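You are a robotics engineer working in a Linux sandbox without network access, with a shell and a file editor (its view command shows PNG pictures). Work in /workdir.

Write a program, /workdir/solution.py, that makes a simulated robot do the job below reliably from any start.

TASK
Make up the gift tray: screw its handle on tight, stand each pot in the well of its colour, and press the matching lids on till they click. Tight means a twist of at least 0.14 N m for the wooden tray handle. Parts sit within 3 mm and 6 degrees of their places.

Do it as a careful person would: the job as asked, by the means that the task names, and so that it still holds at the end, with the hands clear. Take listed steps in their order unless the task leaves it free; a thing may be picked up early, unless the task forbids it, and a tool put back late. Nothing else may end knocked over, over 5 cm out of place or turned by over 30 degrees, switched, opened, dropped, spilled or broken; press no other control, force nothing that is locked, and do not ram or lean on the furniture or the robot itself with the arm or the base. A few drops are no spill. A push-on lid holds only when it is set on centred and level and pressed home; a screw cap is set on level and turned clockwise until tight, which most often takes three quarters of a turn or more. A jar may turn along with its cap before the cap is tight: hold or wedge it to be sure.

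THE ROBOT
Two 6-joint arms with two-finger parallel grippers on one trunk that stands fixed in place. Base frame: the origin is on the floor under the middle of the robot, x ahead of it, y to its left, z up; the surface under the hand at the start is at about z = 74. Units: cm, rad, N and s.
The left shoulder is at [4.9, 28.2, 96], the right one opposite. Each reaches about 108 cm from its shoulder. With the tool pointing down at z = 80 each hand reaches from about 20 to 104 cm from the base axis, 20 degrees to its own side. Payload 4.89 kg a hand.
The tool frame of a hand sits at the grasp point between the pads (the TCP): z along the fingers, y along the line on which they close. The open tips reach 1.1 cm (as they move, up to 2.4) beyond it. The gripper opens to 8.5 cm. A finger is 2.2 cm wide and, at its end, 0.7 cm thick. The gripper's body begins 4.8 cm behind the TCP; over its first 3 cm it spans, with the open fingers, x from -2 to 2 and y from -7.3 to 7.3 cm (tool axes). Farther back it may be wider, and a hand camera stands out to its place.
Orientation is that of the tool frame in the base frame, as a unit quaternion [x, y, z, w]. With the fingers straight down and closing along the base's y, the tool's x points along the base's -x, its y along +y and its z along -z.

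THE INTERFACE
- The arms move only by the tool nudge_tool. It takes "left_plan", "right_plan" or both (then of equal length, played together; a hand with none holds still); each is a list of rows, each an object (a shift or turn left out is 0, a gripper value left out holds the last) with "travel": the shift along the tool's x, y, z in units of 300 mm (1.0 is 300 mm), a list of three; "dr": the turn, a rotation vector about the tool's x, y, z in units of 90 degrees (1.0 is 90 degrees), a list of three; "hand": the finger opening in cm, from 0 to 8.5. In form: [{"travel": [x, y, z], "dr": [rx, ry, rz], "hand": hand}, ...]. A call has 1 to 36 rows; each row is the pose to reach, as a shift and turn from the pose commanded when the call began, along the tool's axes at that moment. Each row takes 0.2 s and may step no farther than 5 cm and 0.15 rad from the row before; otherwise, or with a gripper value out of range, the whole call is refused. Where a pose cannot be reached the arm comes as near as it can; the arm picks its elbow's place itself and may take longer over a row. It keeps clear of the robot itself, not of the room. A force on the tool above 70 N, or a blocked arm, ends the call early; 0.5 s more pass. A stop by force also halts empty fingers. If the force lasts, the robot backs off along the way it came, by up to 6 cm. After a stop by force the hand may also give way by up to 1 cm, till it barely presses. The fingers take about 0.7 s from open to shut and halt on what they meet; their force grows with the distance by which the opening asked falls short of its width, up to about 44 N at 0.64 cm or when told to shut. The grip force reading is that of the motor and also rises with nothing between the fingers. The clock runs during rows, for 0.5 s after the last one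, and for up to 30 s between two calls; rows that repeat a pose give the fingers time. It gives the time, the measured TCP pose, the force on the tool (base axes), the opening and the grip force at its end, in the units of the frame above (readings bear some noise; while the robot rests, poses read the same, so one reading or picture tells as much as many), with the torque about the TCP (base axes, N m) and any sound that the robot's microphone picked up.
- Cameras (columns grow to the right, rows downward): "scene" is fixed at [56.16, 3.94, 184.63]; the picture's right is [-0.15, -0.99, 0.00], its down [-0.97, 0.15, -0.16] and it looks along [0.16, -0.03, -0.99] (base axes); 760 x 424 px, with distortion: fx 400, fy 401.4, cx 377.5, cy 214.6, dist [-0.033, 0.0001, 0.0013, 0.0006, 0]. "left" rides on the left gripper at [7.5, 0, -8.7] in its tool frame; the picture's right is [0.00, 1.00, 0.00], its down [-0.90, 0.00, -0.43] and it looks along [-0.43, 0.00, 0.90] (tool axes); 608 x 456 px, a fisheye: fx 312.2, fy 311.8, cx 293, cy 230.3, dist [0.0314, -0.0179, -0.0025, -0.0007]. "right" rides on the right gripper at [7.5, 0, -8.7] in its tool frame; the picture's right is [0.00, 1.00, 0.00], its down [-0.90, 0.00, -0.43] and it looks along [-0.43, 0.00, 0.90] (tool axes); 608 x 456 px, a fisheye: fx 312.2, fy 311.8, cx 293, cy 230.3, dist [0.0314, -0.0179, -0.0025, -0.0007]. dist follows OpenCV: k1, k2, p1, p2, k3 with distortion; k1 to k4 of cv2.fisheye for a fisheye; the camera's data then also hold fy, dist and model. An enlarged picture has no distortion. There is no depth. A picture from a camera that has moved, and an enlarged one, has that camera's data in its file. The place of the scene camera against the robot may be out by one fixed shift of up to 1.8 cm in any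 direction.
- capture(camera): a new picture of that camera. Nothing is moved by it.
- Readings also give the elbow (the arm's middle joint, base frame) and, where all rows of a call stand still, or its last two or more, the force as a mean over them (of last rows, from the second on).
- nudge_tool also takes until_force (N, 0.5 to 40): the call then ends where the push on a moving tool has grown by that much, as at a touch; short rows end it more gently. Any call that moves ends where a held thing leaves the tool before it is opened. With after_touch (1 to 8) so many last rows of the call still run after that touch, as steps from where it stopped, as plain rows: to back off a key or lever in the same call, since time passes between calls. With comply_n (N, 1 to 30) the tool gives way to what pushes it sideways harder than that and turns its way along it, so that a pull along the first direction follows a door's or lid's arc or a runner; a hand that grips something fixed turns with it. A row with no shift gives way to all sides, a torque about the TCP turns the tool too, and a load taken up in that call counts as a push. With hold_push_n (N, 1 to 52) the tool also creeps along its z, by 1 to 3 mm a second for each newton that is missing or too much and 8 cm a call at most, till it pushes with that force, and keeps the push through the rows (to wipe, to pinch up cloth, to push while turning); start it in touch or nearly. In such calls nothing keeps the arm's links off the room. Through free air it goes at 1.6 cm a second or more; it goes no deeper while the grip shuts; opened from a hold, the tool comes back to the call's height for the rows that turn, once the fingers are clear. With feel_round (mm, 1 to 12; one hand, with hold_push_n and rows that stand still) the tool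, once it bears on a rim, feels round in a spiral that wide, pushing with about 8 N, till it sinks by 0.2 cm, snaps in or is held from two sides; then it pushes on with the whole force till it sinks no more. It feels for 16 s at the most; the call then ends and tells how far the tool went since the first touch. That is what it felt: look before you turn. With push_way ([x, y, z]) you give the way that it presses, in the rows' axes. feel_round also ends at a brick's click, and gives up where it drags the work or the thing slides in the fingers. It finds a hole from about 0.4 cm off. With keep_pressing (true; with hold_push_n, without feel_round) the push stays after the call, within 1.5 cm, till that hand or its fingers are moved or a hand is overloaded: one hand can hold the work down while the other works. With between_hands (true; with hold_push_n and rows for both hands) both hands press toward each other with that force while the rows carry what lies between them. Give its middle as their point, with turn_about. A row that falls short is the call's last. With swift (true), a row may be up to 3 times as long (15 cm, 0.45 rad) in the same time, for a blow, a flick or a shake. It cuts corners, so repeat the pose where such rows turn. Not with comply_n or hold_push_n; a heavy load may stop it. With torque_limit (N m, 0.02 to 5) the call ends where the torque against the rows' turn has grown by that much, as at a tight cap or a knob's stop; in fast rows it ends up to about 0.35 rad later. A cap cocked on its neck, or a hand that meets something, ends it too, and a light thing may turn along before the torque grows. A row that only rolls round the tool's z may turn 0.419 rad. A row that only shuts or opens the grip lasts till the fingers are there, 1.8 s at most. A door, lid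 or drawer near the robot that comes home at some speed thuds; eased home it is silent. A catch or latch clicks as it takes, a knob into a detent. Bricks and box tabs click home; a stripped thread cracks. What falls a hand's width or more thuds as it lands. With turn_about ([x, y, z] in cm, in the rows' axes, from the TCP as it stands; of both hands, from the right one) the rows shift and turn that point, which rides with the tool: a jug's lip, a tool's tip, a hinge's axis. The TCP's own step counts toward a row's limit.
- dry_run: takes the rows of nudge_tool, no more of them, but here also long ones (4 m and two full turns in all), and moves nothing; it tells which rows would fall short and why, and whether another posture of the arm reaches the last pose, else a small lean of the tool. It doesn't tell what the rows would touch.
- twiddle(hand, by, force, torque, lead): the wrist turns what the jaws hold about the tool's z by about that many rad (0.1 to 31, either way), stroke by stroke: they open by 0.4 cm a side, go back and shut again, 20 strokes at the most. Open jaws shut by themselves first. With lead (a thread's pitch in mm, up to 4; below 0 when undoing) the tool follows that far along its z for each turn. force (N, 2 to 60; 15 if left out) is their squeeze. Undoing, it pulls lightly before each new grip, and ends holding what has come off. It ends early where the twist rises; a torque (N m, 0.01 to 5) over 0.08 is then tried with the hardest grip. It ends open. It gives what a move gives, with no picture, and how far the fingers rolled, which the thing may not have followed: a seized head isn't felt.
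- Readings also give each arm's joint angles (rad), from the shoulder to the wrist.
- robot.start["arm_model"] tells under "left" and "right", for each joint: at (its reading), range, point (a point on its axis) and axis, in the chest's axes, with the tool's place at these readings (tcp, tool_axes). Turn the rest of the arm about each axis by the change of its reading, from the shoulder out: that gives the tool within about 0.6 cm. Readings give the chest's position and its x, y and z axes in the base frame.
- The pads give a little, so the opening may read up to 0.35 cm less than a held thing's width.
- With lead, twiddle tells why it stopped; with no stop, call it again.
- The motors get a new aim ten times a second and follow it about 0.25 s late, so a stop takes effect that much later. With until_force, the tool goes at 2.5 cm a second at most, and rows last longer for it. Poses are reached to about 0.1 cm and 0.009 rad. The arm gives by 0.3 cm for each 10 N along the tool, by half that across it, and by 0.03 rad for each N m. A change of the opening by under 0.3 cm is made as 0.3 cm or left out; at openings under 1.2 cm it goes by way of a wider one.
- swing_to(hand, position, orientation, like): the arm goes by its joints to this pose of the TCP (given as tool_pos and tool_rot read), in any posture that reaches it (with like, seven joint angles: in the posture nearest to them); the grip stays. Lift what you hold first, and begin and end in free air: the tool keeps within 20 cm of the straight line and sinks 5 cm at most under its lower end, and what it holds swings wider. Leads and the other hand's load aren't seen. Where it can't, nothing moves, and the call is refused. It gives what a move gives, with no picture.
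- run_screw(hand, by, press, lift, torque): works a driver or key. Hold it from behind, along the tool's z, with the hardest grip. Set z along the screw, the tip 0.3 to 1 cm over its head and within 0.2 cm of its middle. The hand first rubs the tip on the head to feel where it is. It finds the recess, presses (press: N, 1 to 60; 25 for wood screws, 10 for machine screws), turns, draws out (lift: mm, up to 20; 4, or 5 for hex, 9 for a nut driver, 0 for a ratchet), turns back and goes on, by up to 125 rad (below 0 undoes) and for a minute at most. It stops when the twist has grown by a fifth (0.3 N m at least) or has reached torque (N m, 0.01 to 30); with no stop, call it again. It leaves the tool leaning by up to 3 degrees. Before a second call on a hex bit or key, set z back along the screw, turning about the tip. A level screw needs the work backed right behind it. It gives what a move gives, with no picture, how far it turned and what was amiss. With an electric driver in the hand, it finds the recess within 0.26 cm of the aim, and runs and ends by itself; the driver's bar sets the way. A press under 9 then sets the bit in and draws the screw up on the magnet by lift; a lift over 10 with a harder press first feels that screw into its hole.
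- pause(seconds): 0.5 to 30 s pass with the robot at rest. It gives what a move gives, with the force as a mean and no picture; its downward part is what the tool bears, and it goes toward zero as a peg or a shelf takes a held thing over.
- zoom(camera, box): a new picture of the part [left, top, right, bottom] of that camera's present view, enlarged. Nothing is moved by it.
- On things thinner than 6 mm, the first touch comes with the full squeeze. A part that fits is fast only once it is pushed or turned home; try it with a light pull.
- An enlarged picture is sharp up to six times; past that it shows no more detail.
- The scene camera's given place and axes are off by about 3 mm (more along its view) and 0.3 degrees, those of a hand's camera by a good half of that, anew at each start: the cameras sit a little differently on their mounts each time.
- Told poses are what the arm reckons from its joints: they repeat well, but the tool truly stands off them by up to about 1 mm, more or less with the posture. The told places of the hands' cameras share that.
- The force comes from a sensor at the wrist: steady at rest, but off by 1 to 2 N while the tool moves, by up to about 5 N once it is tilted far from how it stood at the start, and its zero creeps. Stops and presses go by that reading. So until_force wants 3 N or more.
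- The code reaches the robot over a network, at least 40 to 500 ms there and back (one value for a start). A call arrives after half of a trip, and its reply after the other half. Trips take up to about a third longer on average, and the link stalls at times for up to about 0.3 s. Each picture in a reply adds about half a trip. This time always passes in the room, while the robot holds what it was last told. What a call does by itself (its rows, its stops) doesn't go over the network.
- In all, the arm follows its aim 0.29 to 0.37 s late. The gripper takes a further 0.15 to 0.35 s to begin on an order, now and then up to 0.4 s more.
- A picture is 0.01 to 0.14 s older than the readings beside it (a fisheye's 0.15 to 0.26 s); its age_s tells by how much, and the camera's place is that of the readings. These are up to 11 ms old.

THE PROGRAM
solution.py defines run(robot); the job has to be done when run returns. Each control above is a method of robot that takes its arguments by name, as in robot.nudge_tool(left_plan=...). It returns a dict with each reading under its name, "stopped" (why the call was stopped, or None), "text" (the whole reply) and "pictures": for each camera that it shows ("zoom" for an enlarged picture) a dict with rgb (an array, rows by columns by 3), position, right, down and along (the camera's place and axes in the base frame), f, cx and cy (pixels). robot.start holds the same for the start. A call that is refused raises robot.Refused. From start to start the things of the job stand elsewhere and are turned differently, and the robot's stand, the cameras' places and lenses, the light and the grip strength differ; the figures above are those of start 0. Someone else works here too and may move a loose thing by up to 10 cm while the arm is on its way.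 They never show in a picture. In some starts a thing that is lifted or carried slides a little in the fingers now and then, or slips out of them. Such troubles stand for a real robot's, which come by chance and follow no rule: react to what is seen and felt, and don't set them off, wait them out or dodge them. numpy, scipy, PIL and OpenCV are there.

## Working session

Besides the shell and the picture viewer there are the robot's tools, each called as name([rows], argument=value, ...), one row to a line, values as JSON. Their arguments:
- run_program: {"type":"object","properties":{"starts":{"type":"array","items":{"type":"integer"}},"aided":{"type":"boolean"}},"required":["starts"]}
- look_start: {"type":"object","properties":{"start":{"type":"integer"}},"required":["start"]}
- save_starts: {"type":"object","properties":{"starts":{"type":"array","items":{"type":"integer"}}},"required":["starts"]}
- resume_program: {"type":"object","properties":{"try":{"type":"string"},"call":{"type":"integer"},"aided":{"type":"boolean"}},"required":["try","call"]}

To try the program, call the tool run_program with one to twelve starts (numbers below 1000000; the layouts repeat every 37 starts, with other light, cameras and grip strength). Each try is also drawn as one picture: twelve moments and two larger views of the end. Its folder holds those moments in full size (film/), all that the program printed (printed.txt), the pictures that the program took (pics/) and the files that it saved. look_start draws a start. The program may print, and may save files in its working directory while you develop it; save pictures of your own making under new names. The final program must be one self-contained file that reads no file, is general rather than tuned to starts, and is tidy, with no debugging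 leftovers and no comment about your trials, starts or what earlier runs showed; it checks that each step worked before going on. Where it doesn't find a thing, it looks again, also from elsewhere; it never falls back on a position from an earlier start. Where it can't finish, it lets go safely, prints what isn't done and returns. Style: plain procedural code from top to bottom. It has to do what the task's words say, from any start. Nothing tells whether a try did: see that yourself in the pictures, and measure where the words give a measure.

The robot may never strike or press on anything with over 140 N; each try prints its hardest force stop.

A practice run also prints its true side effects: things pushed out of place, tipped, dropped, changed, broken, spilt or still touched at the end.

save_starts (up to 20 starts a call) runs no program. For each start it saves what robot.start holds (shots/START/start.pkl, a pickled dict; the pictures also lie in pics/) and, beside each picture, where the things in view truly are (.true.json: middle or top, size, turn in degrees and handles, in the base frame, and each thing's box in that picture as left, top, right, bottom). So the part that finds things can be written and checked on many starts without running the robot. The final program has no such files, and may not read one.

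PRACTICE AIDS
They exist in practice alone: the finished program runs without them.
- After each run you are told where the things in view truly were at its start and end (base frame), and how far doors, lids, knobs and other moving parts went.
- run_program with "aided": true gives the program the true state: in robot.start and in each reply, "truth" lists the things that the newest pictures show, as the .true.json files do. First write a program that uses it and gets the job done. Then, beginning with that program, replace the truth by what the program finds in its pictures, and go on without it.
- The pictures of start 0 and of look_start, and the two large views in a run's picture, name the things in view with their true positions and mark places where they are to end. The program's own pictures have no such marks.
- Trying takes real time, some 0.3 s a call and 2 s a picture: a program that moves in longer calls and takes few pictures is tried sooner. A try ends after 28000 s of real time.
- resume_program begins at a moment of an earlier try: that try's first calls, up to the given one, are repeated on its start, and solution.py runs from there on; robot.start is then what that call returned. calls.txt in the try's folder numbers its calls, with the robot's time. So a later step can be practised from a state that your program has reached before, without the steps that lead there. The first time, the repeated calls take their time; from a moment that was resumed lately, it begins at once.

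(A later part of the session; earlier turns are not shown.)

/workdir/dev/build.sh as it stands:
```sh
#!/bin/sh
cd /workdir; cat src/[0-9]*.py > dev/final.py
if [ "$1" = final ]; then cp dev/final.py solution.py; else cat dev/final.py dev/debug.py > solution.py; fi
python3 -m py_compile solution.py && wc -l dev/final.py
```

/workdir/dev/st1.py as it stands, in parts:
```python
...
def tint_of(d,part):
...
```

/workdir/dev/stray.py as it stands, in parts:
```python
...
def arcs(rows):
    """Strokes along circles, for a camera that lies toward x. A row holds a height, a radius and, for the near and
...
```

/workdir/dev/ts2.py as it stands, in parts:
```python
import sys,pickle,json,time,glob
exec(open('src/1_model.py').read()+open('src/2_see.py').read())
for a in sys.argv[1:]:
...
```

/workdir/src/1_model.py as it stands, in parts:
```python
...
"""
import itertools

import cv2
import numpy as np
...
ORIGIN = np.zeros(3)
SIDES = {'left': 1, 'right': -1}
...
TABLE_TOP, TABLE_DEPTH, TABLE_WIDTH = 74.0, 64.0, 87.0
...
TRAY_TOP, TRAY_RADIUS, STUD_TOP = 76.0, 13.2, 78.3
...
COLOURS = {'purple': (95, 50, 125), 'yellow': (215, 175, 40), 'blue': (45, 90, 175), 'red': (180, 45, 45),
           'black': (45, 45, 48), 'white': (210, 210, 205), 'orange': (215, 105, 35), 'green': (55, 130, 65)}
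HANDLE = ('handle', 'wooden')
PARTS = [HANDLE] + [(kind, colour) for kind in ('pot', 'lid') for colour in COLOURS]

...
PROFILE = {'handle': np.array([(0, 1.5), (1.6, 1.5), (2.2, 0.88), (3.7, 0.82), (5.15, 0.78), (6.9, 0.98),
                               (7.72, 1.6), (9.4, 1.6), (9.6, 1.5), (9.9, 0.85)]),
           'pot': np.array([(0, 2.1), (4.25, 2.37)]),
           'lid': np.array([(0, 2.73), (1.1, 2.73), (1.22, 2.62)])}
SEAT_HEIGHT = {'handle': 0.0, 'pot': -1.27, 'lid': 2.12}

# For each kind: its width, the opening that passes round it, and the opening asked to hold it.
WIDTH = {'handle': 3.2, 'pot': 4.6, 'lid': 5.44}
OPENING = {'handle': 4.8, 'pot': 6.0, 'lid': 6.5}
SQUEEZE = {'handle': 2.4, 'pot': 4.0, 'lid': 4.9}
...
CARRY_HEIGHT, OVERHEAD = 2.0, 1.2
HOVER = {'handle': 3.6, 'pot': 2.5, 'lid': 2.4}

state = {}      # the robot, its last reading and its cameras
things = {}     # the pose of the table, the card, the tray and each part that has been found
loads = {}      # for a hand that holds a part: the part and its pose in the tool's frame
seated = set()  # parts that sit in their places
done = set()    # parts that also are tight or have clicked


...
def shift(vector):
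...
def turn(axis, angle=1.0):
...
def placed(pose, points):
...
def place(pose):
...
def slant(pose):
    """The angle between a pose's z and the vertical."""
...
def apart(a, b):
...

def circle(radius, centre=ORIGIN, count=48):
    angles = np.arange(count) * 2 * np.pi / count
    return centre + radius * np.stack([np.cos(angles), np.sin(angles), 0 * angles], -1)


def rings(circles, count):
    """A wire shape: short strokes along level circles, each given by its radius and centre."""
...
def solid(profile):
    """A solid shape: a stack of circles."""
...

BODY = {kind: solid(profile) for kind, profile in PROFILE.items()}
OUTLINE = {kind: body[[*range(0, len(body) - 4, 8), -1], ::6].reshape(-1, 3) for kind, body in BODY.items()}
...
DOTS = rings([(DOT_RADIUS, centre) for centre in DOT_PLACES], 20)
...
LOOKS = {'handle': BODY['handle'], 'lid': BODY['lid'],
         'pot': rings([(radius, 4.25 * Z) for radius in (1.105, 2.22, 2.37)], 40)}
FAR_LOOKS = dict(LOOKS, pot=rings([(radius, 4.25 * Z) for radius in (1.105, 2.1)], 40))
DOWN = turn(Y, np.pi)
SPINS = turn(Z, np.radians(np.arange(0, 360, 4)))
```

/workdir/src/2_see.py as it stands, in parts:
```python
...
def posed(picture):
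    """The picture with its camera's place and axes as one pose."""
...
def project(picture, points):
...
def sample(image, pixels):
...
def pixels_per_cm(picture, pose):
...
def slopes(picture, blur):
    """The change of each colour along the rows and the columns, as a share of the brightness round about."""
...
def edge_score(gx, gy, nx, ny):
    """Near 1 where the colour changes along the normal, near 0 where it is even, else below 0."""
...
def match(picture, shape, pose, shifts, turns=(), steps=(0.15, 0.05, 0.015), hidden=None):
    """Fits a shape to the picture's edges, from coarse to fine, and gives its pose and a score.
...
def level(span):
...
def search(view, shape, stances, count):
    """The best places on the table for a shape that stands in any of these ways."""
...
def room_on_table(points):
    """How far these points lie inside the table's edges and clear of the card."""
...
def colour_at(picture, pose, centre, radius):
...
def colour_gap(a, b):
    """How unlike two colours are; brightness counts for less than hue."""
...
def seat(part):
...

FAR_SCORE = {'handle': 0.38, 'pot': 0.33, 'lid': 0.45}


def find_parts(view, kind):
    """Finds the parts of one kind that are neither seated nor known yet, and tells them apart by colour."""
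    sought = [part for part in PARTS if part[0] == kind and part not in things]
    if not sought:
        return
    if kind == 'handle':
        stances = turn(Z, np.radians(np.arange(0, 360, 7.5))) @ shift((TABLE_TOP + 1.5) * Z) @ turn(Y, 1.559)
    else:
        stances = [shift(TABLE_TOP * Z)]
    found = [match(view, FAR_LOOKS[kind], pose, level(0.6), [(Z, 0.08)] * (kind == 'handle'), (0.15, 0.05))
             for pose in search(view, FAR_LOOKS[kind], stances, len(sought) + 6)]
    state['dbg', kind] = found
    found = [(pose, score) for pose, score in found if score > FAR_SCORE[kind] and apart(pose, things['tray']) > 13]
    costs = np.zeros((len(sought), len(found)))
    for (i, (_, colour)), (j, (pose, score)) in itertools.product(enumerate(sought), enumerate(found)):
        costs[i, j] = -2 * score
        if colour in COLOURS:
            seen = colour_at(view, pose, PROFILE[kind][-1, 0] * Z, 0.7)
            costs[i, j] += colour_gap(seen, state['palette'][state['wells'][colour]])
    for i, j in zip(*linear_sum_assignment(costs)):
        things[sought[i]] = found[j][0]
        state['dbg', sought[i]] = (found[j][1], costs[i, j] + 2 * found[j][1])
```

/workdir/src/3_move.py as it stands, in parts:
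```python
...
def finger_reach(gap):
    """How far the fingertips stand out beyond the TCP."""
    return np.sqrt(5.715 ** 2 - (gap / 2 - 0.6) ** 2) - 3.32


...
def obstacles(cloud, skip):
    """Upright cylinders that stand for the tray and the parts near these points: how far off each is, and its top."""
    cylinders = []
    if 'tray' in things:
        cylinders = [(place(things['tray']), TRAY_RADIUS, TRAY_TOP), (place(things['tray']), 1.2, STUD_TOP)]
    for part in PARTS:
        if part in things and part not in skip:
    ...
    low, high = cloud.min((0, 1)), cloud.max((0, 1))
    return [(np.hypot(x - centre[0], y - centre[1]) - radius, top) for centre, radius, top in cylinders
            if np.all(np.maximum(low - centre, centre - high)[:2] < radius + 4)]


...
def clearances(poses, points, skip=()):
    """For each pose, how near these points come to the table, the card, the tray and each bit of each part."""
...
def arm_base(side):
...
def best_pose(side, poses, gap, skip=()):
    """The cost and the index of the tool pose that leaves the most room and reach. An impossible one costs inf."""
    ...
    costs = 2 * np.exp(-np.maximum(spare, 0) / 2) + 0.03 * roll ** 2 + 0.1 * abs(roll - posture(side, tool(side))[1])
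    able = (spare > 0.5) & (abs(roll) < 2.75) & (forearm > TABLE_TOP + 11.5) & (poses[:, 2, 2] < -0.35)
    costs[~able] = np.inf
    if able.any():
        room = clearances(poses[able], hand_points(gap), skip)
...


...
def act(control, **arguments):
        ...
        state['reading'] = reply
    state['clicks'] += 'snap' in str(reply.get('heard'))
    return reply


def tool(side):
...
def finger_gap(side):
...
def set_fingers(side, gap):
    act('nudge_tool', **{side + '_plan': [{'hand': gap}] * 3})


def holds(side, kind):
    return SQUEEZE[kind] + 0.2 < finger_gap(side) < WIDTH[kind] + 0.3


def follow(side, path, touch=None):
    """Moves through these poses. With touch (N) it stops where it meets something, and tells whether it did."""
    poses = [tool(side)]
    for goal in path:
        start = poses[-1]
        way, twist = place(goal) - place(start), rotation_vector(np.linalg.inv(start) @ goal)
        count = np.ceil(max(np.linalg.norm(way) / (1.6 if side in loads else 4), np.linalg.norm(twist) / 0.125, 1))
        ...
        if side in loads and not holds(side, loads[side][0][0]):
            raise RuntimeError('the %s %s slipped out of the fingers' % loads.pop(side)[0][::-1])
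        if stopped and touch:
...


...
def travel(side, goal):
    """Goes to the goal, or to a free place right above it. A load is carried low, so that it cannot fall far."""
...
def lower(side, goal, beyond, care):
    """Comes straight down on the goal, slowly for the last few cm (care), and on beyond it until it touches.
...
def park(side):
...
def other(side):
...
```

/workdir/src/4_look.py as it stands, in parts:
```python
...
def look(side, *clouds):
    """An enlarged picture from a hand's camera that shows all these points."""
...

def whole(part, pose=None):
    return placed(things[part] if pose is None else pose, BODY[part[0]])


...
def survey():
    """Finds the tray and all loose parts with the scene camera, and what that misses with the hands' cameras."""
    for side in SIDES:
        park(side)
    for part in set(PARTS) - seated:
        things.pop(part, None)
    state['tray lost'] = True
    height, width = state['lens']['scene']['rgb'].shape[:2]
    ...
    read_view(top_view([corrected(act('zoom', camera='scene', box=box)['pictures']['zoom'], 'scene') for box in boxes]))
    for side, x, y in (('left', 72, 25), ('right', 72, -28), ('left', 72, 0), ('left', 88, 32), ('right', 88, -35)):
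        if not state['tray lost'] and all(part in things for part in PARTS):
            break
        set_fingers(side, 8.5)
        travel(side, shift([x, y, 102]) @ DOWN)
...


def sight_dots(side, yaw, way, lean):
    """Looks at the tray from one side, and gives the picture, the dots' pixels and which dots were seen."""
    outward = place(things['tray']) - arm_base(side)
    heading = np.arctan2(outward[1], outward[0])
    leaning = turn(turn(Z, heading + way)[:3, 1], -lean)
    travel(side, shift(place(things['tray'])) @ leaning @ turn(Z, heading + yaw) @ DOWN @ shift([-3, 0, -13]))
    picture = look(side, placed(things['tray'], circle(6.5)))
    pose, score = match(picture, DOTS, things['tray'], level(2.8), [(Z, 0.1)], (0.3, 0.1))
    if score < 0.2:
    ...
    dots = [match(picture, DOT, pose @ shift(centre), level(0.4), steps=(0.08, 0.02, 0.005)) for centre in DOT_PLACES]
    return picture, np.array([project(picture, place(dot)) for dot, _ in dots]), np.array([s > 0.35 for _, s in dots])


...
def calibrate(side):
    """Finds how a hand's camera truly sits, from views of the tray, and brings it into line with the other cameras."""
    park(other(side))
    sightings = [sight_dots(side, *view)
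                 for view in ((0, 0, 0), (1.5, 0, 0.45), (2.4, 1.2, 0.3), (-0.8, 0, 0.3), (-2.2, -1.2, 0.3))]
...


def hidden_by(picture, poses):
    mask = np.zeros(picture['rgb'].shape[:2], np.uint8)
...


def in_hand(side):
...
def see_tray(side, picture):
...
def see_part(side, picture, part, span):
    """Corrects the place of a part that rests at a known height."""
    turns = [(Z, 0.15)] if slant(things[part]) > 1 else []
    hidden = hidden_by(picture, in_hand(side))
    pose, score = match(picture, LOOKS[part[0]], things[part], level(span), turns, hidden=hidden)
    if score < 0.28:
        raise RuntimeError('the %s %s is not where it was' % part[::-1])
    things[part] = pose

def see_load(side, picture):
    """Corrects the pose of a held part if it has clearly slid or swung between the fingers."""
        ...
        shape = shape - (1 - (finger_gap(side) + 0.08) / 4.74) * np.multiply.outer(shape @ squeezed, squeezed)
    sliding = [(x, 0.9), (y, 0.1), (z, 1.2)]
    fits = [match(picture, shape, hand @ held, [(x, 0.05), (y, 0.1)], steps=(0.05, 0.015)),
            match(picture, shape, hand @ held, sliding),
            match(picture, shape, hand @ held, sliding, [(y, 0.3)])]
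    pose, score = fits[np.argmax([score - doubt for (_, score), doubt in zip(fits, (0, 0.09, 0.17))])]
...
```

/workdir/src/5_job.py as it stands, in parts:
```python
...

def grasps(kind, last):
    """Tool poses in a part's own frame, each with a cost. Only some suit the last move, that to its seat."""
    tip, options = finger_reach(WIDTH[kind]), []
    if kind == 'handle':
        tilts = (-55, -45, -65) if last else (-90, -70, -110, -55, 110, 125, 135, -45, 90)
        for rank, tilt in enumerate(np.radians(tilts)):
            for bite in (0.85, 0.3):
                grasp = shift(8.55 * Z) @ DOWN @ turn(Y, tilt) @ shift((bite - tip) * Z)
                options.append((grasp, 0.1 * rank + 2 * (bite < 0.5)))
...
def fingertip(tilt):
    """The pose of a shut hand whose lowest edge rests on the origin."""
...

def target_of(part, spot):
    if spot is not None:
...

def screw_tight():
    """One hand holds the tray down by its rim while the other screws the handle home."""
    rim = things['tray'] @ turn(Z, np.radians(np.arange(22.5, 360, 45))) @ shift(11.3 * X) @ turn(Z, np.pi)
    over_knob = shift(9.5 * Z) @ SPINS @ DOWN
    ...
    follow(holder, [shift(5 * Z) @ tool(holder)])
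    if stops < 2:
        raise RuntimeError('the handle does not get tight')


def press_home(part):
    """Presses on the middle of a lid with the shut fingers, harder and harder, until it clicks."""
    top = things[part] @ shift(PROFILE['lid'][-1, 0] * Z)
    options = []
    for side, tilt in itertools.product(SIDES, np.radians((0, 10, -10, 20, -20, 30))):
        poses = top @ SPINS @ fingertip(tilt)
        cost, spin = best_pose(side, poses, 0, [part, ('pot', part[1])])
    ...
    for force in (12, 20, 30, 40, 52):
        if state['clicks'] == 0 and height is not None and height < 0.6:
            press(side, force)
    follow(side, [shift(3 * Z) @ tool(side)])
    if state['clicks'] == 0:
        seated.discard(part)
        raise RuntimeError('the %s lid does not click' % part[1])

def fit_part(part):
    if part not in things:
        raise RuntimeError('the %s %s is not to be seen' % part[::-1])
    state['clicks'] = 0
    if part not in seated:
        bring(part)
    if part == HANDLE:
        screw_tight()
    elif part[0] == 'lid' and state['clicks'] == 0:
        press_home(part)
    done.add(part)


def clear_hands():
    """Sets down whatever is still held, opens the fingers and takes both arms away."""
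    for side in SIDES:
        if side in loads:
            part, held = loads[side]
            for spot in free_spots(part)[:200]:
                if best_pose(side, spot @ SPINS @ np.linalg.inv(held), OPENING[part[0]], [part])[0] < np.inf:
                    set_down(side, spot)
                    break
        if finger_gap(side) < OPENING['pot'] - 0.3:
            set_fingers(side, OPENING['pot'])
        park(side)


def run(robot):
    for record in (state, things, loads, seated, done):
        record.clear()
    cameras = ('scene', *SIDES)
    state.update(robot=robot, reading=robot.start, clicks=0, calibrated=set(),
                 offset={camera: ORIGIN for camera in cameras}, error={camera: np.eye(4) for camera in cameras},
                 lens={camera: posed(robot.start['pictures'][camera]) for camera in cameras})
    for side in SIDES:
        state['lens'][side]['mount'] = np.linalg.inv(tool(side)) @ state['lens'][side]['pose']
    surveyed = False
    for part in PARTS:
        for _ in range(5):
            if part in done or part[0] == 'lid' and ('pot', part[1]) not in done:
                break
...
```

```bash
cd /workdir; cp -r src old/src_v2; python3 - <<'EOF'
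def edit(path, pairs):
    s = open(path).read()
    for a, b in pairs:
        assert s.count(a) == 1, (path, s.count(a), a)
        s = s.replace(a, b)
    open(path, 'w').write(s)

edit('src/1_model.py', [
("import itertools\n", "import itertools\nfrom collections import Counter\n"),
("HANDLE = ('handle', 'wooden')\n", "WOOD = (80, 49, 32)\nHANDLE = ('handle', 'wooden')\n"),
("SEAT_HEIGHT = {", "LENGTH = {kind: profile[-1, 0] for kind, profile in PROFILE.items()}\nSEAT_HEIGHT = {"),
("# For each kind: its width,", """# The slants of its axis at which each kind lies still, and one from which a lid on its edge drops right side up.
RESTS = {'handle': (1.559, 0), 'pot': (1.51, 0), 'lid': (0, np.pi)}
ON_EDGE = 1.2

# For each kind: its width,"""),
("state = {}      #", """# The least score at which a part counts as found, by the scene camera and from near by.
FAR_SCORE = {'handle': 0.38, 'pot': 0.33, 'lid': 0.45}
NEAR_SCORE = {'handle': 0.38, 'pot': 0.35, 'lid': 0.42}

state = {}      #"""),
("done = set()    # parts that also are tight or have clicked\n", "done = set()    # parts that also are tight or have clicked\n"),
("def circle(radius,", '''def middle_of(kind, pose):
    return place(pose @ shift(LENGTH[kind] / 2 * Z))


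def circle(radius,'''),
("BODY = {kind: solid(profile)", '''def arcs(*circles):
    """Strokes along circles for a camera that lies toward x, and from which end of the axis each stroke shows.

    Each circle has a height, a radius and a mark for its near and its far half: 1 shows from the top end,
    -1 from the foot end, 0 from both and None never.
    """
    circles = np.array(circles, float)
    strokes = rings([(radius, height * Z) for height, radius in circles[:, :2]], 22)
    marks = np.where(circle(1, count=22)[:, 0] > 0, circles[:, 2:3], circles[:, 3:]).ravel()
    return strokes[np.isfinite(marks)], marks[np.isfinite(marks)]


def sketch(kind, *circles):
    """These arcs together with the two flanks of a part."""
    strokes, marks = arcs(*circles)
    heights = np.arange(0.2, LENGTH[kind] - 0.1, 0.4)[:, None] + [0, 0.006]
    radii = np.interp(heights, *PROFILE[kind].T)
    flanks = np.vstack([np.stack([0.14 * radii, side * radii, heights], -1) for side in (0.99, -0.99)])
    return np.vstack([strokes, flanks]), np.append(marks, np.zeros(len(flanks)))


def resting(kind, tilt, yaws=(0,)):
    """The poses of a slanted part that touches the floor with its middle over the origin."""
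    pose = turn(Y, tilt) @ shift(-LENGTH[kind] / 2 * Z)
    return turn(Z, np.array(yaws)) @ shift(-placed(pose, BODY[kind])[..., 2].min() * Z) @ pose


BODY = {kind: solid(profile)'''),
("DOWN = turn(Y, np.pi)\n", """SKETCH = {'handle': sketch('handle', (0, 1.5, 0, -1), (1.6, 1.5, None, 1), (7.72, 1.6, None, -1), (9.5, 1.55, None, 1)),
          'pot': sketch('pot', (0, 2.1, 0, -1), (1.76, 2.25, 0, None), (3.05, 2.33, 0, None), (4.03, 2.37, 0, None),
                        (4.25, 2.38, 0, 1), (4.25, 2.22, 1, 1), (4.25, 1.105, 1, 1)),
          'lid': sketch('lid', (0.03, 2.72, 0, -1), (1.19, 2.72, 0, 1))}
PAINT = {'handle': arcs((0.8, 0.4, 0, None), (4.5, 0.4, 0, None), (8.5, 0.4, 0, None)),
         'pot': arcs((2, 2.27, 0, None), (2.8, 2.32, 0, None), (4.25, 0.7, 1, 1)),
         'lid': arcs((0.6, 2.2, 0, 0), (0.6, 1.2, 0, None))}
HOLLOW = arcs((0.2, 2.45, None, 0), (0.45, 2.2, None, 0), (1.1, 2.3, None, 0))
DOWN = turn(Y, np.pi)
"""),
("SPINS = turn(Z, np.radians(np.arange(0, 360, 4)))\n", """SPINS = turn(Z, np.radians(np.arange(0, 360, 4)))

# The ways to put a part on the table, the best first. From each of them it can be taken on to the one before.
COMPASS = np.radians(np.arange(0, 360, 30))
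STANCES = {'handle': [resting('handle', RESTS['handle'][0], COMPASS)],
           'pot': [resting('pot', 0), resting('pot', RESTS['pot'][0], COMPASS[5:8])],
           'lid': [resting('lid', 0), resting('lid', ON_EDGE, COMPASS), resting('lid', np.pi)]}
"""),
])

edit('src/2_see.py', [
("FAR_SCORE = {'handle': 0.38, 'pot': 0.33, 'lid': 0.45}\n\n\n", ""),
("""    if kind == 'handle':
        stances = turn(Z, np.radians(np.arange(0, 360, 7.5))) @ shift((TABLE_TOP + 1.5) * Z) @ turn(Y, 1.559)
    else:
        stances = [shift(TABLE_TOP * Z)]
""", """    stances = resting(kind, RESTS[kind][0], np.radians(np.arange(0, 360, 7.5))) if kind == 'handle' else resting(kind, 0)
"""),
("search(view, FAR_LOOKS[kind], stances, len(sought) + 6)]\n    state['dbg', kind] = found\n", "search(view, FAR_LOOKS[kind], shift(TABLE_TOP * Z) @ stances, len(sought) + 6)]\n"),
("PROFILE[kind][-1, 0] * Z, 0.7)", "LENGTH[kind] * Z, 0.7)"),
("        state['dbg', sought[i]] = (found[j][1], costs[i, j] + 2 * found[j][1])\n", '''

# ---------------------------------------------------------------- finding one part, however it lies

def facing(picture, kind, middles, axes):
    """The poses of a part with these middles and axes and its x toward the camera, and how far that looks on its top."""
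    toward = place(picture['pose']) - middles
    across = np.cross(axes, toward)
    across /= np.linalg.norm(across, axis=-1, keepdims=True)
    poses = shift(middles - axes * LENGTH[kind] / 2)
    poses[..., :3, :3] = np.stack([np.cross(across, axes), across, axes], -1)
    return poses, np.sum(toward * axes, -1, keepdims=True) / np.linalg.norm(toward, axis=-1, keepdims=True)


def stroke_scores(picture, gradients, drawing, poses, above):
    """How well the strokes that show lie on the picture's edges, for each pose."""
    strokes, marks = drawing
    starts, ends = [project(picture, placed(poses, strokes[:, k])).astype(np.float32) for k in (0, 1)]
    lengths = np.linalg.norm(ends - starts, axis=-1) + 1e-9
    dx, dy = np.moveaxis((ends - starts) / lengths[..., None], -1, 0)[..., None]
    scores = edge_score(*[sample(gradient, starts) for gradient in gradients], dy, -dx)
    return np.average(scores, 1, lengths * np.clip((marks == 0) + 2 * marks * above, 0, 1))


def likeness(picture, tint, kind, middles, axes, step):
    """How well each guess at a part's middle and axis agrees with a picture's edges and with the part's colour."""
    blur = max(1.2, 0.6 * step * pixels_per_cm(picture, shift(middles.mean(0))))
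    gradients = slopes(picture, blur)
    colours = np.log(cv2.GaussianBlur(picture['rgb'].astype(np.float32), (0, 0), 2) + 10)
    paint = cv2.GaussianBlur(np.exp(-(colour_gap(colours, tint) / 0.4) ** 2), (0, 0), blur)
    spots, marks = PAINT[kind]
    scores = []
    for batch in np.array_split(np.arange(len(axes)), len(axes) // 2000 + 1):
        poses, above = facing(picture, kind, middles[batch], axes[batch])
        painted = np.average(sample(paint, project(picture, placed(poses, spots[:, 0]))), 1, marks * above >= 0)
        scores.extend(stroke_scores(picture, gradients, SKETCH[kind], poses, above) * np.minimum(0.3 + 2 * painted, 1))
    return np.array(scores)


def guesses(kind, point, random, count=70000):
    """Middles and axes of a part that lies or leans anywhere round a point."""
    tilts = np.where(random.random(count) < 0.4, np.arccos(random.uniform(-1, 1, count)),
                     random.choice(RESTS[kind], count, p=(0.85, 0.15)))
    middles = point + random.uniform(-11, 11, (count, 3))
    by_tray = apart(shift(middles), things['tray']) < TRAY_RADIUS + 1
    floors = TABLE_TOP + by_tray * random.uniform(0, 5 if kind == 'lid' else 2.3, count)
    middles[:, 2] = floors + LENGTH[kind] / 2 * abs(np.cos(tilts)) + WIDTH[kind] / 2 * np.sin(tilts)
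    return middles, (turn(Z, random.uniform(0, 2 * np.pi, count)) @ turn(Y, tilts))[:, :3, 2]


def settled(kind, middle, axis):
    """The pose of a part; where it is about at rest on the table or the tray, exactly that."""
    tilt, yaw = np.arccos(axis[2]), np.arctan2(axis[1], axis[0])
    for floor, rest in itertools.product((TABLE_TOP, TRAY_TOP), RESTS[kind]):
        pose = shift([*middle[:2], floor]) @ resting(kind, rest, [yaw])[0]
        if abs(tilt - rest) < 0.09 and abs(middle_of(kind, pose)[2] - middle[2]) < 0.3:
            return pose
    return shift(middle) @ turn(Z, yaw) @ turn(Y, tilt) @ shift(-LENGTH[kind] / 2 * Z)


def shows_hollow(picture, middle, axis):
    """Above 0 where the picture speaks for a lid's open side facing along this axis, below 0 for the other way."""
    above = facing(picture, 'lid', middle, axis)[1][0]
    seen_face = facing(picture, 'lid', middle[None], np.sign(above) * axis[None])
    return above * (stroke_scores(picture, slopes(picture, 1.2), HOLLOW, *seen_face)[0] - 0.18)


def fit_anyhow(pictures, tint, kind, point):
    """The pose and the score of a part in several pictures. The best of many guesses are refined step by step."""
    random = np.random.default_rng(0)
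    taken = cKDTree([ORIGIN] + [middle_of(part[0], things[part]) for part in PARTS if part in things])
    middles, axes = [values[None] for values in guesses(kind, point, random)]
    for step, keep in zip(np.geomspace(0.4, 0.02, 12), np.geomspace(400, 8, 12).astype(int)):
        scores = np.mean([likeness(picture, tint, kind, middles.reshape(-1, 3), axes.reshape(-1, 3), step)
                          for picture in pictures], 0).reshape(axes.shape[:2]) - (taken.query(middles)[0] < 1.5)
        columns = np.argsort(-scores.max(0))[:keep]
        best = scores.argmax(0)[columns], columns
        noise = random.normal(0, 0.6 * step, (2, min(6000 // keep, 200), keep, 3))
        noise[:, 0] = 0
        middles, axes = middles[best] + noise[0], axes[best] + noise[1] / 2.5
        axes /= np.linalg.norm(axes, axis=-1, keepdims=True)
        axes[1::6] *= -1
    middle, axis = middles[0, 0], axes[0, 0]
    if kind == 'lid' and sum(shows_hollow(picture, middle, axis) for picture in pictures) > 0:
        axis = -axis
    return settled(kind, middle, axis), scores.max()
'''),
])

edit('src/3_move.py', [
('''    """Upright cylinders that stand for the tray and the parts near these points: how far off each is, and its top."""
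    cylinders = []
    if 'tray' in things:
        cylinders = [(place(things['tray']), TRAY_RADIUS, TRAY_TOP), (place(things['tray']), 1.2, STUD_TOP)]
''', '''    """Upright prisms that stand for the tray and the parts near these points: how far off each is, and its top."""
    prisms, cylinders = [], []
    if 'tray' in things:
        sides = circle(1, count=8)[:4] @ things['tray'][:3, :3].T
        prisms.append((abs((cloud - place(things['tray'])) @ sides.T).max(-1) - TRAY_RADIUS * np.cos(np.pi / 8), TRAY_TOP))
        cylinders.append((place(things['tray']), 1.2, STUD_TOP))
'''),
("""    return [(np.hypot(x - centre[0], y - centre[1]) - radius, top) for centre, radius, top in cylinders
            if np.all""", """    return prisms + [(np.hypot(x - centre[0], y - centre[1]) - radius, top) for centre, radius, top in cylinders
                     if np.all"""),
("""    able = (spare > 0.5) & (abs(roll) < 2.75) & (forearm > TABLE_TOP + 11.5) & (poses[:, 2, 2] < -0.35)
""", """    able = (spare > 0.5) & (abs(roll) < 2.75) & (forearm > TABLE_TOP + 11.5)
    able &= (poses[:, 2, 2] < -0.35) & (abs(poses[:, 2, 1]) < 0.13)
"""),
("""    state['clicks'] += 'snap' in str(reply.get('heard'))
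""", """    if 'snap' in str(reply.get('heard')) and state['part'][0] == 'lid':
        seated.add(state['part'])
        done.add(state['part'])
"""),
("""    act('nudge_tool', **{side + '_plan': [{'hand': gap}] * 3})


def holds(side, kind):
    return SQUEEZE[kind] + 0.2 < finger_gap(side) < WIDTH[kind] + 0.3
""", """    act('nudge_tool', **{side + '_plan': [{'hand': gap}] * 3})
    state['asked'][side] = gap


def holds(side, kind):
    return state['asked'][side] + 0.15 < finger_gap(side) < WIDTH[kind] + 0.3


def unload(side):
    part, held = loads.pop(side)
    things[part] = tool(side) @ held
    return part
"""),
("% loads.pop(side)[0][::-1])", "% unload(side)[::-1])"),
])

edit('src/4_look.py', [
("def whole(part, pose=None):", '''def look_at(side, point, distance, radius, yaw, way, lean):
    """Takes a picture of all that lies round a point, with the hand turned by yaw and leaning one way."""
    outward = point - arm_base(side)
    heading = np.arctan2(outward[1], outward[0])
    leaning = turn(turn(Z, heading + way)[:3, 1], -lean)
    travel(side, shift(point) @ leaning @ turn(Z, heading + yaw) @ DOWN @ shift([-3, 0, -distance]))
    return look(side, circle(radius, point))


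def whole(part, pose=None):'''),
("""    \"\"\"Finds the tray and all loose parts with the scene camera, and what that misses with the hands' cameras.\"\"\"
    for side in SIDES:
        park(side)
    for part in set(PARTS) - seated:
        things.pop(part, None)
""", """    \"\"\"Finds the tray and the loose parts with the scene camera, or else with the hands' cameras.\"\"\"
    state['before'].update(things)
    for part in set(PARTS) - seated:
        things.pop(part, None)
"""),
("""    for side, x, y in (('left', 72, 25), ('right', 72, -28), ('left', 72, 0), ('left', 88, 32), ('right', 88, -35)):
        if not state['tray lost'] and all(part in things for part in PARTS):
            break
""", """    for side, x, y in (('left', 72, 0), ('left', 72, 25), ('right', 72, -25)):
        if not state['tray lost']:
            break
"""),
("""def sight_dots(side, yaw, way, lean):
    \"\"\"Looks at the tray from one side, and gives the picture, the dots' pixels and which dots were seen.\"\"\"
    outward = place(things['tray']) - arm_base(side)
    heading = np.arctan2(outward[1], outward[0])
    leaning = turn(turn(Z, heading + way)[:3, 1], -lean)
    travel(side, shift(place(things['tray'])) @ leaning @ turn(Z, heading + yaw) @ DOWN @ shift([-3, 0, -13]))
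    picture = look(side, placed(things['tray'], circle(6.5)))
""", """def sight_dots(side, view):
    \"\"\"Looks at the tray from one side, and gives the picture, the dots' pixels and which dots were seen.\"\"\"
    picture = look_at(side, place(things['tray']), 13, 6.5, *view)
"""),
("""    return picture, np.array([project(picture, place(dot))""", """    state['tints'][side].append([colour_at(picture, dot, ORIGIN, 0.6) for dot, _ in dots])
    return picture, np.array([project(picture, place(dot))"""),
("sight_dots(side, *view)", "sight_dots(side, view)"),
("def hidden_by(picture, poses):", '''def tint_of(side, colour):
    """How a colour looks to a hand's camera."""
    dots = np.median(state['tints'][side], 0)
    if colour in COLOURS:
        return dots[state['wells'][colour]]
    return np.log(np.array(WOOD) + 10) + dots.mean(0) - np.log(np.array(list(COLOURS.values())) + 10).mean(0)


def inspect(part, point):
    """Looks round a point from three sides, and gives the likeliest pose of a part there and its score."""
    side = min(SIDES, key=lambda side: np.linalg.norm(point - arm_base(side)))
    point = np.array([*point[:2], TRAY_TOP])
    park(other(side))
    set_fingers(side, 8.5)
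    pictures = [look_at(side, point, 18, 10, *view) for view in ((0, 0, 0), (1.5, 0.9, 0.45), (-1.5, -0.9, 0.45))]
    return fit_anyhow(pictures, tint_of(side, part[1]), part[0], point)


def find_closely(part):
    """Finds out how a part lies: where it is thought to be, else where it last was, else anywhere on the table."""
    kind = part[0]
    clues = [middle_of(kind, pose) for pose in (things.pop(part, None), state['before'].get(part)) if pose is not None]
    areas = [place(things['table']) + [x, y, 0] for x in (9, 21, 33) for y in np.linspace(-35, 35, 6)]
    areas.sort(key=lambda point: np.linalg.norm(point - (clues[-1] if clues else place(things['tray']))))
    searched = [ORIGIN]
    for point in clues + areas:
        if apart(shift(searched), shift(point)).min() > 5:
            searched.append(point)
            pose, score = inspect(part, point)
            if score > 0.8 * NEAR_SCORE[kind] and apart(shift(middle_of(kind, pose)), shift(point)) > 4:
                pose, score = inspect(part, middle_of(kind, pose))
            if score > NEAR_SCORE[kind]:
                things[part] = pose
                return
    raise LookupError('the %s %s is nowhere to be seen' % part[::-1])


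def hidden_by(picture, poses):'''),
("""    turns = [(Z, 0.15)] if slant(things[part]) > 1 else []
    hidden = hidden_by(picture, in_hand(side))
    pose, score = match(picture, LOOKS[part[0]], things[part], level(span), turns, hidden=hidden)
    if score < 0.28:
""", """    kind, pose = part[0], things[part]
    shape, slanted = LOOKS[kind], np.sin(slant(pose)) > 0.4
    if kind == 'pot' and slant(pose) > 0.4:
        pose, above = facing(picture, kind, middle_of(kind, pose), pose[:3, 2])
        strokes, marks = SKETCH[kind]
        shape = strokes[(marks == 0) | (marks * above > 0.2)]
    pose, score = match(picture, shape, pose, level(span), [(Z, 0.15)] * int(slanted),
                        hidden=hidden_by(picture, in_hand(side)))
    if score < (0.2 if slanted else 0.28):
"""),
("""    sliding = [(x, 0.9), (y, 0.1), (z, 1.2)]
""", """    span, swing = (2.0, 0.55) if part == HANDLE else (1.1, 0.3)
    sliding = [(x, span), (y, 0.1), (z, span)]
"""),
("sliding, [(y, 0.3)])]", "sliding, [(y, swing)])]"),
])

s = open('src/5_job.py').read()
a, b = s.index("def grasps(kind, last):"), s.index("def target_of(part, spot):")
s = s[:a] + '''def fingertip(tilt, gap=0):
    """The pose of a hand whose lowest edge rests on the origin."""
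    return DOWN @ turn(Y, tilt) @ shift([1.1 * (np.sign(tilt) or 1), 0, -finger_reach(gap)])


def grasps(kind, last):
    """Tool poses in a part's own frame, each with a cost. Only some suit the last move, that to its seat."""
    def grasp(height, tilt, bite, roll=0.0):
        return (shift(height * Z) @ DOWN @ turn(Y, np.radians(tilt)) @ turn(Z, roll)
                @ shift((bite - finger_reach(WIDTH[kind])) * Z))

    if kind == 'handle':
        tilts = (-55, -45, -65) if last else (-90, -70, -110, -55, 110, 125, 135, -45, 90)
        options = [(grasp(8.55, tilt, bite), 0.1 * rank + 2 * (bite < 0.5))
                   for rank, tilt in enumerate(tilts) for bite in (0.85, 0.3)]
        return options + [(grasp(0.85, tilt, 0.8), 4) for tilt in (-110, -90, -70, 70, 90, 110) if not last]
    tilts = (0, 8, -8, 15, -15, 22, -22, 30)
    if kind == 'pot':
        options = [(grasp(3.3, tilt, 1.25), max(tilt / 38, -tilt / 19)) for tilt in tilts]
        if not last:
            options += [(grasp(height, tilt, bite), cost) for tilt in range(-135, 136, 15)
                        for height, bite, cost in ((2.6, 1.1, 1), (3.4, 0.5, 2.5))]
            options += [(grasp(2.12, 90, 1.0, roll), 4) for roll in (np.pi / 2, -np.pi / 2)]
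        return options
    options = []
    for tilt in np.radians(tilts if last else tilts + (45, -45, 56, 60, 64)):
        slope = abs(np.sin(tilt))
        corner = (np.sign(tilt) or 1) * (1.1 - 0.8 * slope - slope ** 2)
        options.append((shift([corner, 0, 0.17]) @ fingertip(tilt, WIDTH[kind]), max(1.5 * tilt, -3 * tilt)))
    return options + [(shift(LENGTH[kind] * Z) @ DOWN @ pose, cost) for pose, cost in options if not last]


def ways_to_take(part, source, last):
    """The ways to take hold of a part in this pose, the cheapest first: the cost, the hand and the grasp."""
    ways = []
    for side, (grasp, cost) in itertools.product(SIDES, grasps(part[0], last)):
        room_cost, spin = best_pose(side, source @ SPINS @ grasp, OPENING[part[0]], [part])
        ways.append((cost + room_cost, side, SPINS[spin] @ grasp))
    return sorted((way for way in ways if way[0] < np.inf), key=lambda way: way[0])


def best_way(part, ways, target):
    """Of these ways to take a part, the cheapest that also serves to put it down in the target pose."""
    best = np.inf, None, None
    for cost, side, grasp in ways:
        if cost < best[0]:
            cost += best_pose(side, target @ SPINS @ grasp, OPENING[part[0]], [part])[0]
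            best = min(best, (cost, side, grasp), key=lambda way: way[0])
    return best


def way_to_seat(part, source):
    return best_way(part, ways_to_take(part, source, True), seat(part))


def free_spots(part, stances):
    """Poses on the bare table for a part to wait in, the roomiest and handiest first."""
    grid = shift(place(things['table']) + [(x, y, 0) for x in np.arange(4, 40, 3) for y in np.arange(-39, 40, 3)])
    poses = (grid[:, None] @ stances).reshape(-1, 4, 4)
    inside = room_on_table(placed(poses, OUTLINE[part[0]])).min(1)
    room = clearances(shift(-7 * Z) @ poses, OUTLINE[part[0]], [part])[:, 2:].min(1)
    reach = np.max([np.linalg.norm(place(poses) - arm_base(side), axis=1) for side in SIDES], 0)
    order = np.argsort(np.maximum(reach - 85, 0) / 5 + apart(poses, things[part]) / 30
                       - np.minimum(room, 5) - np.minimum(inside, 7) / 2)
    return poses[order[(room[order] > 1.2) & (inside[order] > 3)]][:60 * len(stances)]


def plan_relay(part):
    """A way to a spot on the table where the part lies better: the cost, the hand, the grasp and the spot."""
    ways, options = ways_to_take(part, things[part], False), []
    for rank, stances in enumerate(STANCES[part[0]]):
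        if options or rank and slant(stances[0]) > slant(things[part]) + 0.8:
            break
        for spot in free_spots(part, stances):
            cost, side, grasp = best_way(part, ways, spot)
            if cost < np.inf:
                cost += 50 if rank else way_to_seat(part, spot)[0]
            if cost < np.inf:
                options.append((cost, side, grasp, spot))
            if len(options) == 12:
                break
    return min(options, key=lambda option: option[0], default=(np.inf, None, None, None))


# ---------------------------------------------------------------- handling

def pick_up(side, part, grasp):
    kind = part[0]
    park(other(side))
    goal = things[part] @ grasp
    travel(side, goal)
    set_fingers(side, OPENING[kind])
    for span, height in ((1.8, place(tool(side))[2] - place(goal)[2]), (0.6, 0)):
        before = things[part]
        see_part(side, look(side, whole(part)), part, span)
        goal = things[part] @ np.linalg.inv(before) @ goal
        if height:
            follow(side, [shift(height * Z) @ goal])
            if (lower(side, goal, 0, 0.4) or 0) > 0.3:
                raise RuntimeError('the fingers met something above the %s %s' % part[::-1])
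        elif apart(goal, tool(side)) > 0.15:
            follow(side, [goal], touch=4)
    by_its_ends = abs(grasp[2, 1]) > 0.5
    set_fingers(side, SQUEEZE[kind] - 0.35 * by_its_ends)
    if not holds(side, kind):
        raise RuntimeError('the fingers missed the %s %s' % part[::-1])
    held = np.linalg.inv(tool(side)) @ things[part]
    loads[side] = part, shift(-middle_of(kind, held)[1] * Y) @ held
    seated.discard(part)


''' + s[b:]
a, b = s.index("def target_of(part, spot):"), s.index("def screw_tight():")
s = s[:a] + '''def target_of(part):
    if part[0] == 'lid':
        return things['pot', part[1]] @ shift((SEAT_HEIGHT['lid'] - SEAT_HEIGHT['pot']) * Z)
    return seat(part)


def pose_to_put(side, target):
    """The tool pose that puts the held part into the target pose, or None where the hand has no room."""
    part, held = loads[side]
    poses = target @ SPINS @ np.linalg.inv(held)
    cost, spin = best_pose(side, poses, OPENING[part[0]], [part])
    return poses[spin] if cost < np.inf else None


def let_go(side):
    part = unload(side)
    set_fingers(side, OPENING[part[0]])
    if part == HANDLE:
        follow(side, [tool(side) @ shift(-4 * Z)])


def lay_down(side, spots):
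    """Puts the held part on the first of these spots that leaves the hand room, or else right below."""
    goals = (pose_to_put(side, spot) for spot in spots)
    goal = next((goal for goal in goals if goal is not None), None)
    if goal is None:
        goal = shift((TABLE_TOP - whole(*in_hand(side)[0])[..., 2].min()) * Z) @ tool(side)
    travel(side, shift(CARRY_HEIGHT * Z) @ goal)
    lower(side, goal, 1.2, place(tool(side))[2] - place(goal)[2])
    let_go(side)


def pose_to_seat(side):
    goal = pose_to_put(side, target_of(loads[side][0]))
    if goal is None:
        raise RuntimeError('there is no room to set down the %s %s' % loads[side][0][::-1])
    return goal


def set_down(side):
    """Sets the held part on its seat, and lets go once it has sunk all the way."""
    part = loads[side][0]
    kind = part[0]
    for ahead, aside in ((0, 0), (0.15, 0), (-0.15, 0), (0, 0.15), (0, -0.15), (0.3, 0), (-0.3, 0)):
        goal = pose_to_seat(side)
        if kind == 'lid':
            travel(side, goal @ shift([-3.5, 0, -2.6]))
            picture = look(side, whole(*in_hand(side)[0]), whole(('pot', part[1])))
            see_load(side, picture)
            see_part(side, picture, ('pot', part[1]), 0.9)
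        else:
            travel(side, shift(HOVER[kind] * Z) @ goal)
            picture = look(side, whole(*in_hand(side)[0]), whole(part, seat(part))[0], placed(things['tray'], DOTS))
            see_load(side, picture)
            see_tray(side, picture)
        goal = pose_to_seat(side)
        goal = shift(ahead * np.cross(Z, goal[:3, 1]) + aside * goal[:3, 1]) @ goal
        travel(side, shift(HOVER[kind] * Z) @ goal)
        height = lower(side, goal, 0.8, 1.8)
        if height is None or height > (0.7 if part == HANDLE else 0.45):
            continue
        if part == HANDLE:
            see_load(side, look(side, whole(*in_hand(side)[0])))
        if part != HANDLE or apart(in_hand(side)[0][1], seat(part)) < 1:
            let_go(side)
            return
    raise RuntimeError('the %s %s does not go down into its place' % part[::-1])


def check_seat(side, part):
    """Looks whether a part that was let go sits in its place."""
    target = target_of(part)
    travel(side, tool(side))
    picture = look(side, whole(part, target))
    pose, score = match(picture, LOOKS[part[0]], target, level(0.9) + [(Z, 0.3)])
    things[part] = shift((place(pose) - place(target)) * [1, 1, 0]) @ target
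    if score < 0.28 or apart(pose, target) > (0.7 if part == HANDLE else 0.35):
        raise RuntimeError('the %s %s does not sit in its place' % part[::-1])
    seated.add(part)


def bring(part):
    """Takes a part to its seat, by way of spots on the table where no one grasp serves both ends."""
    if not ways_to_take(part, seat(part), True):
        raise RuntimeError('the place of the %s %s is not free' % part[::-1])
    for _ in range(5):
        plans = [(*way_to_seat(part, things[part]), None)]
        if plans[0][0] > 12:
            plans.append(plan_relay(part))
        cost, side, grasp, spot = min(plans, key=lambda plan: plan[0])
        if cost == np.inf:
            break
        pick_up(side, part, grasp)
        if spot is None:
            set_down(side)
            check_seat(side, part)
            return
        lay_down(side, [spot])
        find_closely(part)
    raise RuntimeError('there is no way to bring the %s %s to its place' % part[::-1])


''' + s[b:]
s = s.replace("holds_", "fingertips")
s = s.replace("""@ shift(11.3 * X) @ turn(Z, np.pi)""", """@ shift(11.3 * X) @ turn(Z, np.pi)""")
s = s.replace("""    if stops < 2:
        raise""", """    if stops < 2:
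        seated.discard(HANDLE)
        raise""")
s = s.replace("shift(PROFILE['lid'][-1, 0] * Z)", "shift(LENGTH['lid'] * Z)")
s = s.replace("poses = top @ SPINS @ fingertip(tilt)", "poses = top @ SPINS @ shift(1.1 * (tilt == 0) * X) @ fingertip(tilt)")
s = s.replace("if state['clicks'] == 0 and height", "if part not in done and height").replace("    if state['clicks'] == 0:\n", "    if part not in done:\n")
a = s.index("def fit_part(part):")
s = s[:a] + '''def fit_part(part):
    state['part'] = part
    if part not in seated:
        bring(part)
    if part == HANDLE:
        screw_tight()
    elif part[0] == 'lid' and part not in done:
        press_home(part)
    done.add(part)


def clear_hands():
    """Puts down whatever is still held, opens the fingers and takes both arms away."""
    for side in SIDES:
        if side in loads:
            part = loads[side][0]
            lay_down(side, np.vstack([free_spots(part, stances) for stances in STANCES[part[0]]]))
        if finger_gap(side) < OPENING['pot'] - 0.3:
            set_fingers(side, OPENING['pot'])
        park(side)


def take_stock(doubtful):
    """Finds everything anew, and looks closely at the parts that may not lie as they seem to from afar."""
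    clear_hands()
    survey()
    for side in SIDES:
        if side not in state['calibrated']:
            calibrate(side)
    for part in PARTS:
        if part not in seated and (part in doubtful or part not in things):
            find_closely(part)
    if apart(things[HANDLE], seat(HANDLE)) < 0.7 and slant(things[HANDLE]) < 0.3:
        things[HANDLE] = seat(HANDLE)
        seated.add(HANDLE)


def run(robot):
    for record in (state, things, loads, seated, done):
        record.clear()
    cameras = ('scene', *SIDES)
    state.update(robot=robot, reading=robot.start, part=HANDLE, asked={}, before={}, calibrated=set(),
                 tints={side: [] for side in SIDES}, offset={camera: ORIGIN for camera in cameras},
                 error={camera: np.eye(4) for camera in cameras},
                 lens={camera: posed(robot.start['pictures'][camera]) for camera in cameras})
    for side in SIDES:
        state['lens'][side]['mount'] = np.linalg.inv(tool(side)) @ state['lens'][side]['pose']

    failures, stock_taken = Counter(), False
    while len(done) < len(PARTS) and max(failures.values(), default=0) < 10:
        waiting = [part for part in PARTS if part not in done]
        part = min((part for part in waiting if part[0] == waiting[0][0]), key=lambda part: failures[part] // 3)
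        try:
            if not stock_taken:
                take_stock({HANDLE, *failures})
                stock_taken = True
            fit_part(part)
        except (RuntimeError, robot.Refused) as trouble:
            print('Trying again:', trouble)
            failures[part] += 1
            stock_taken = False
        except LookupError as trouble:
            print('Giving up:', trouble)
            break

    for _ in range(3):
        try:
            clear_hands()
            break
        except (RuntimeError, robot.Refused) as trouble:
            print('While letting go:', trouble)
    undone = ['%s %s' % part[::-1] for part in PARTS if part not in done]
    print('Not done: ' + ', '.join(undone) if undone else 'The gift tray is made up.')
'''
open('src/5_job.py', 'w').write(s)
EOF
dev/build.sh final; python3 -m pyflakes solution.py 2>&1 | head; awk 'length>120{print FILENAME": "FNR": "length}' src/*.py
```

```text
1323 dev/final.py
python3.13: No module named pyflakes
src/2_see.py: 228: 121
src/2_see.py: 245: 121
src/3_move.py: 26: 123
src/3_move.py: 221: 121
```

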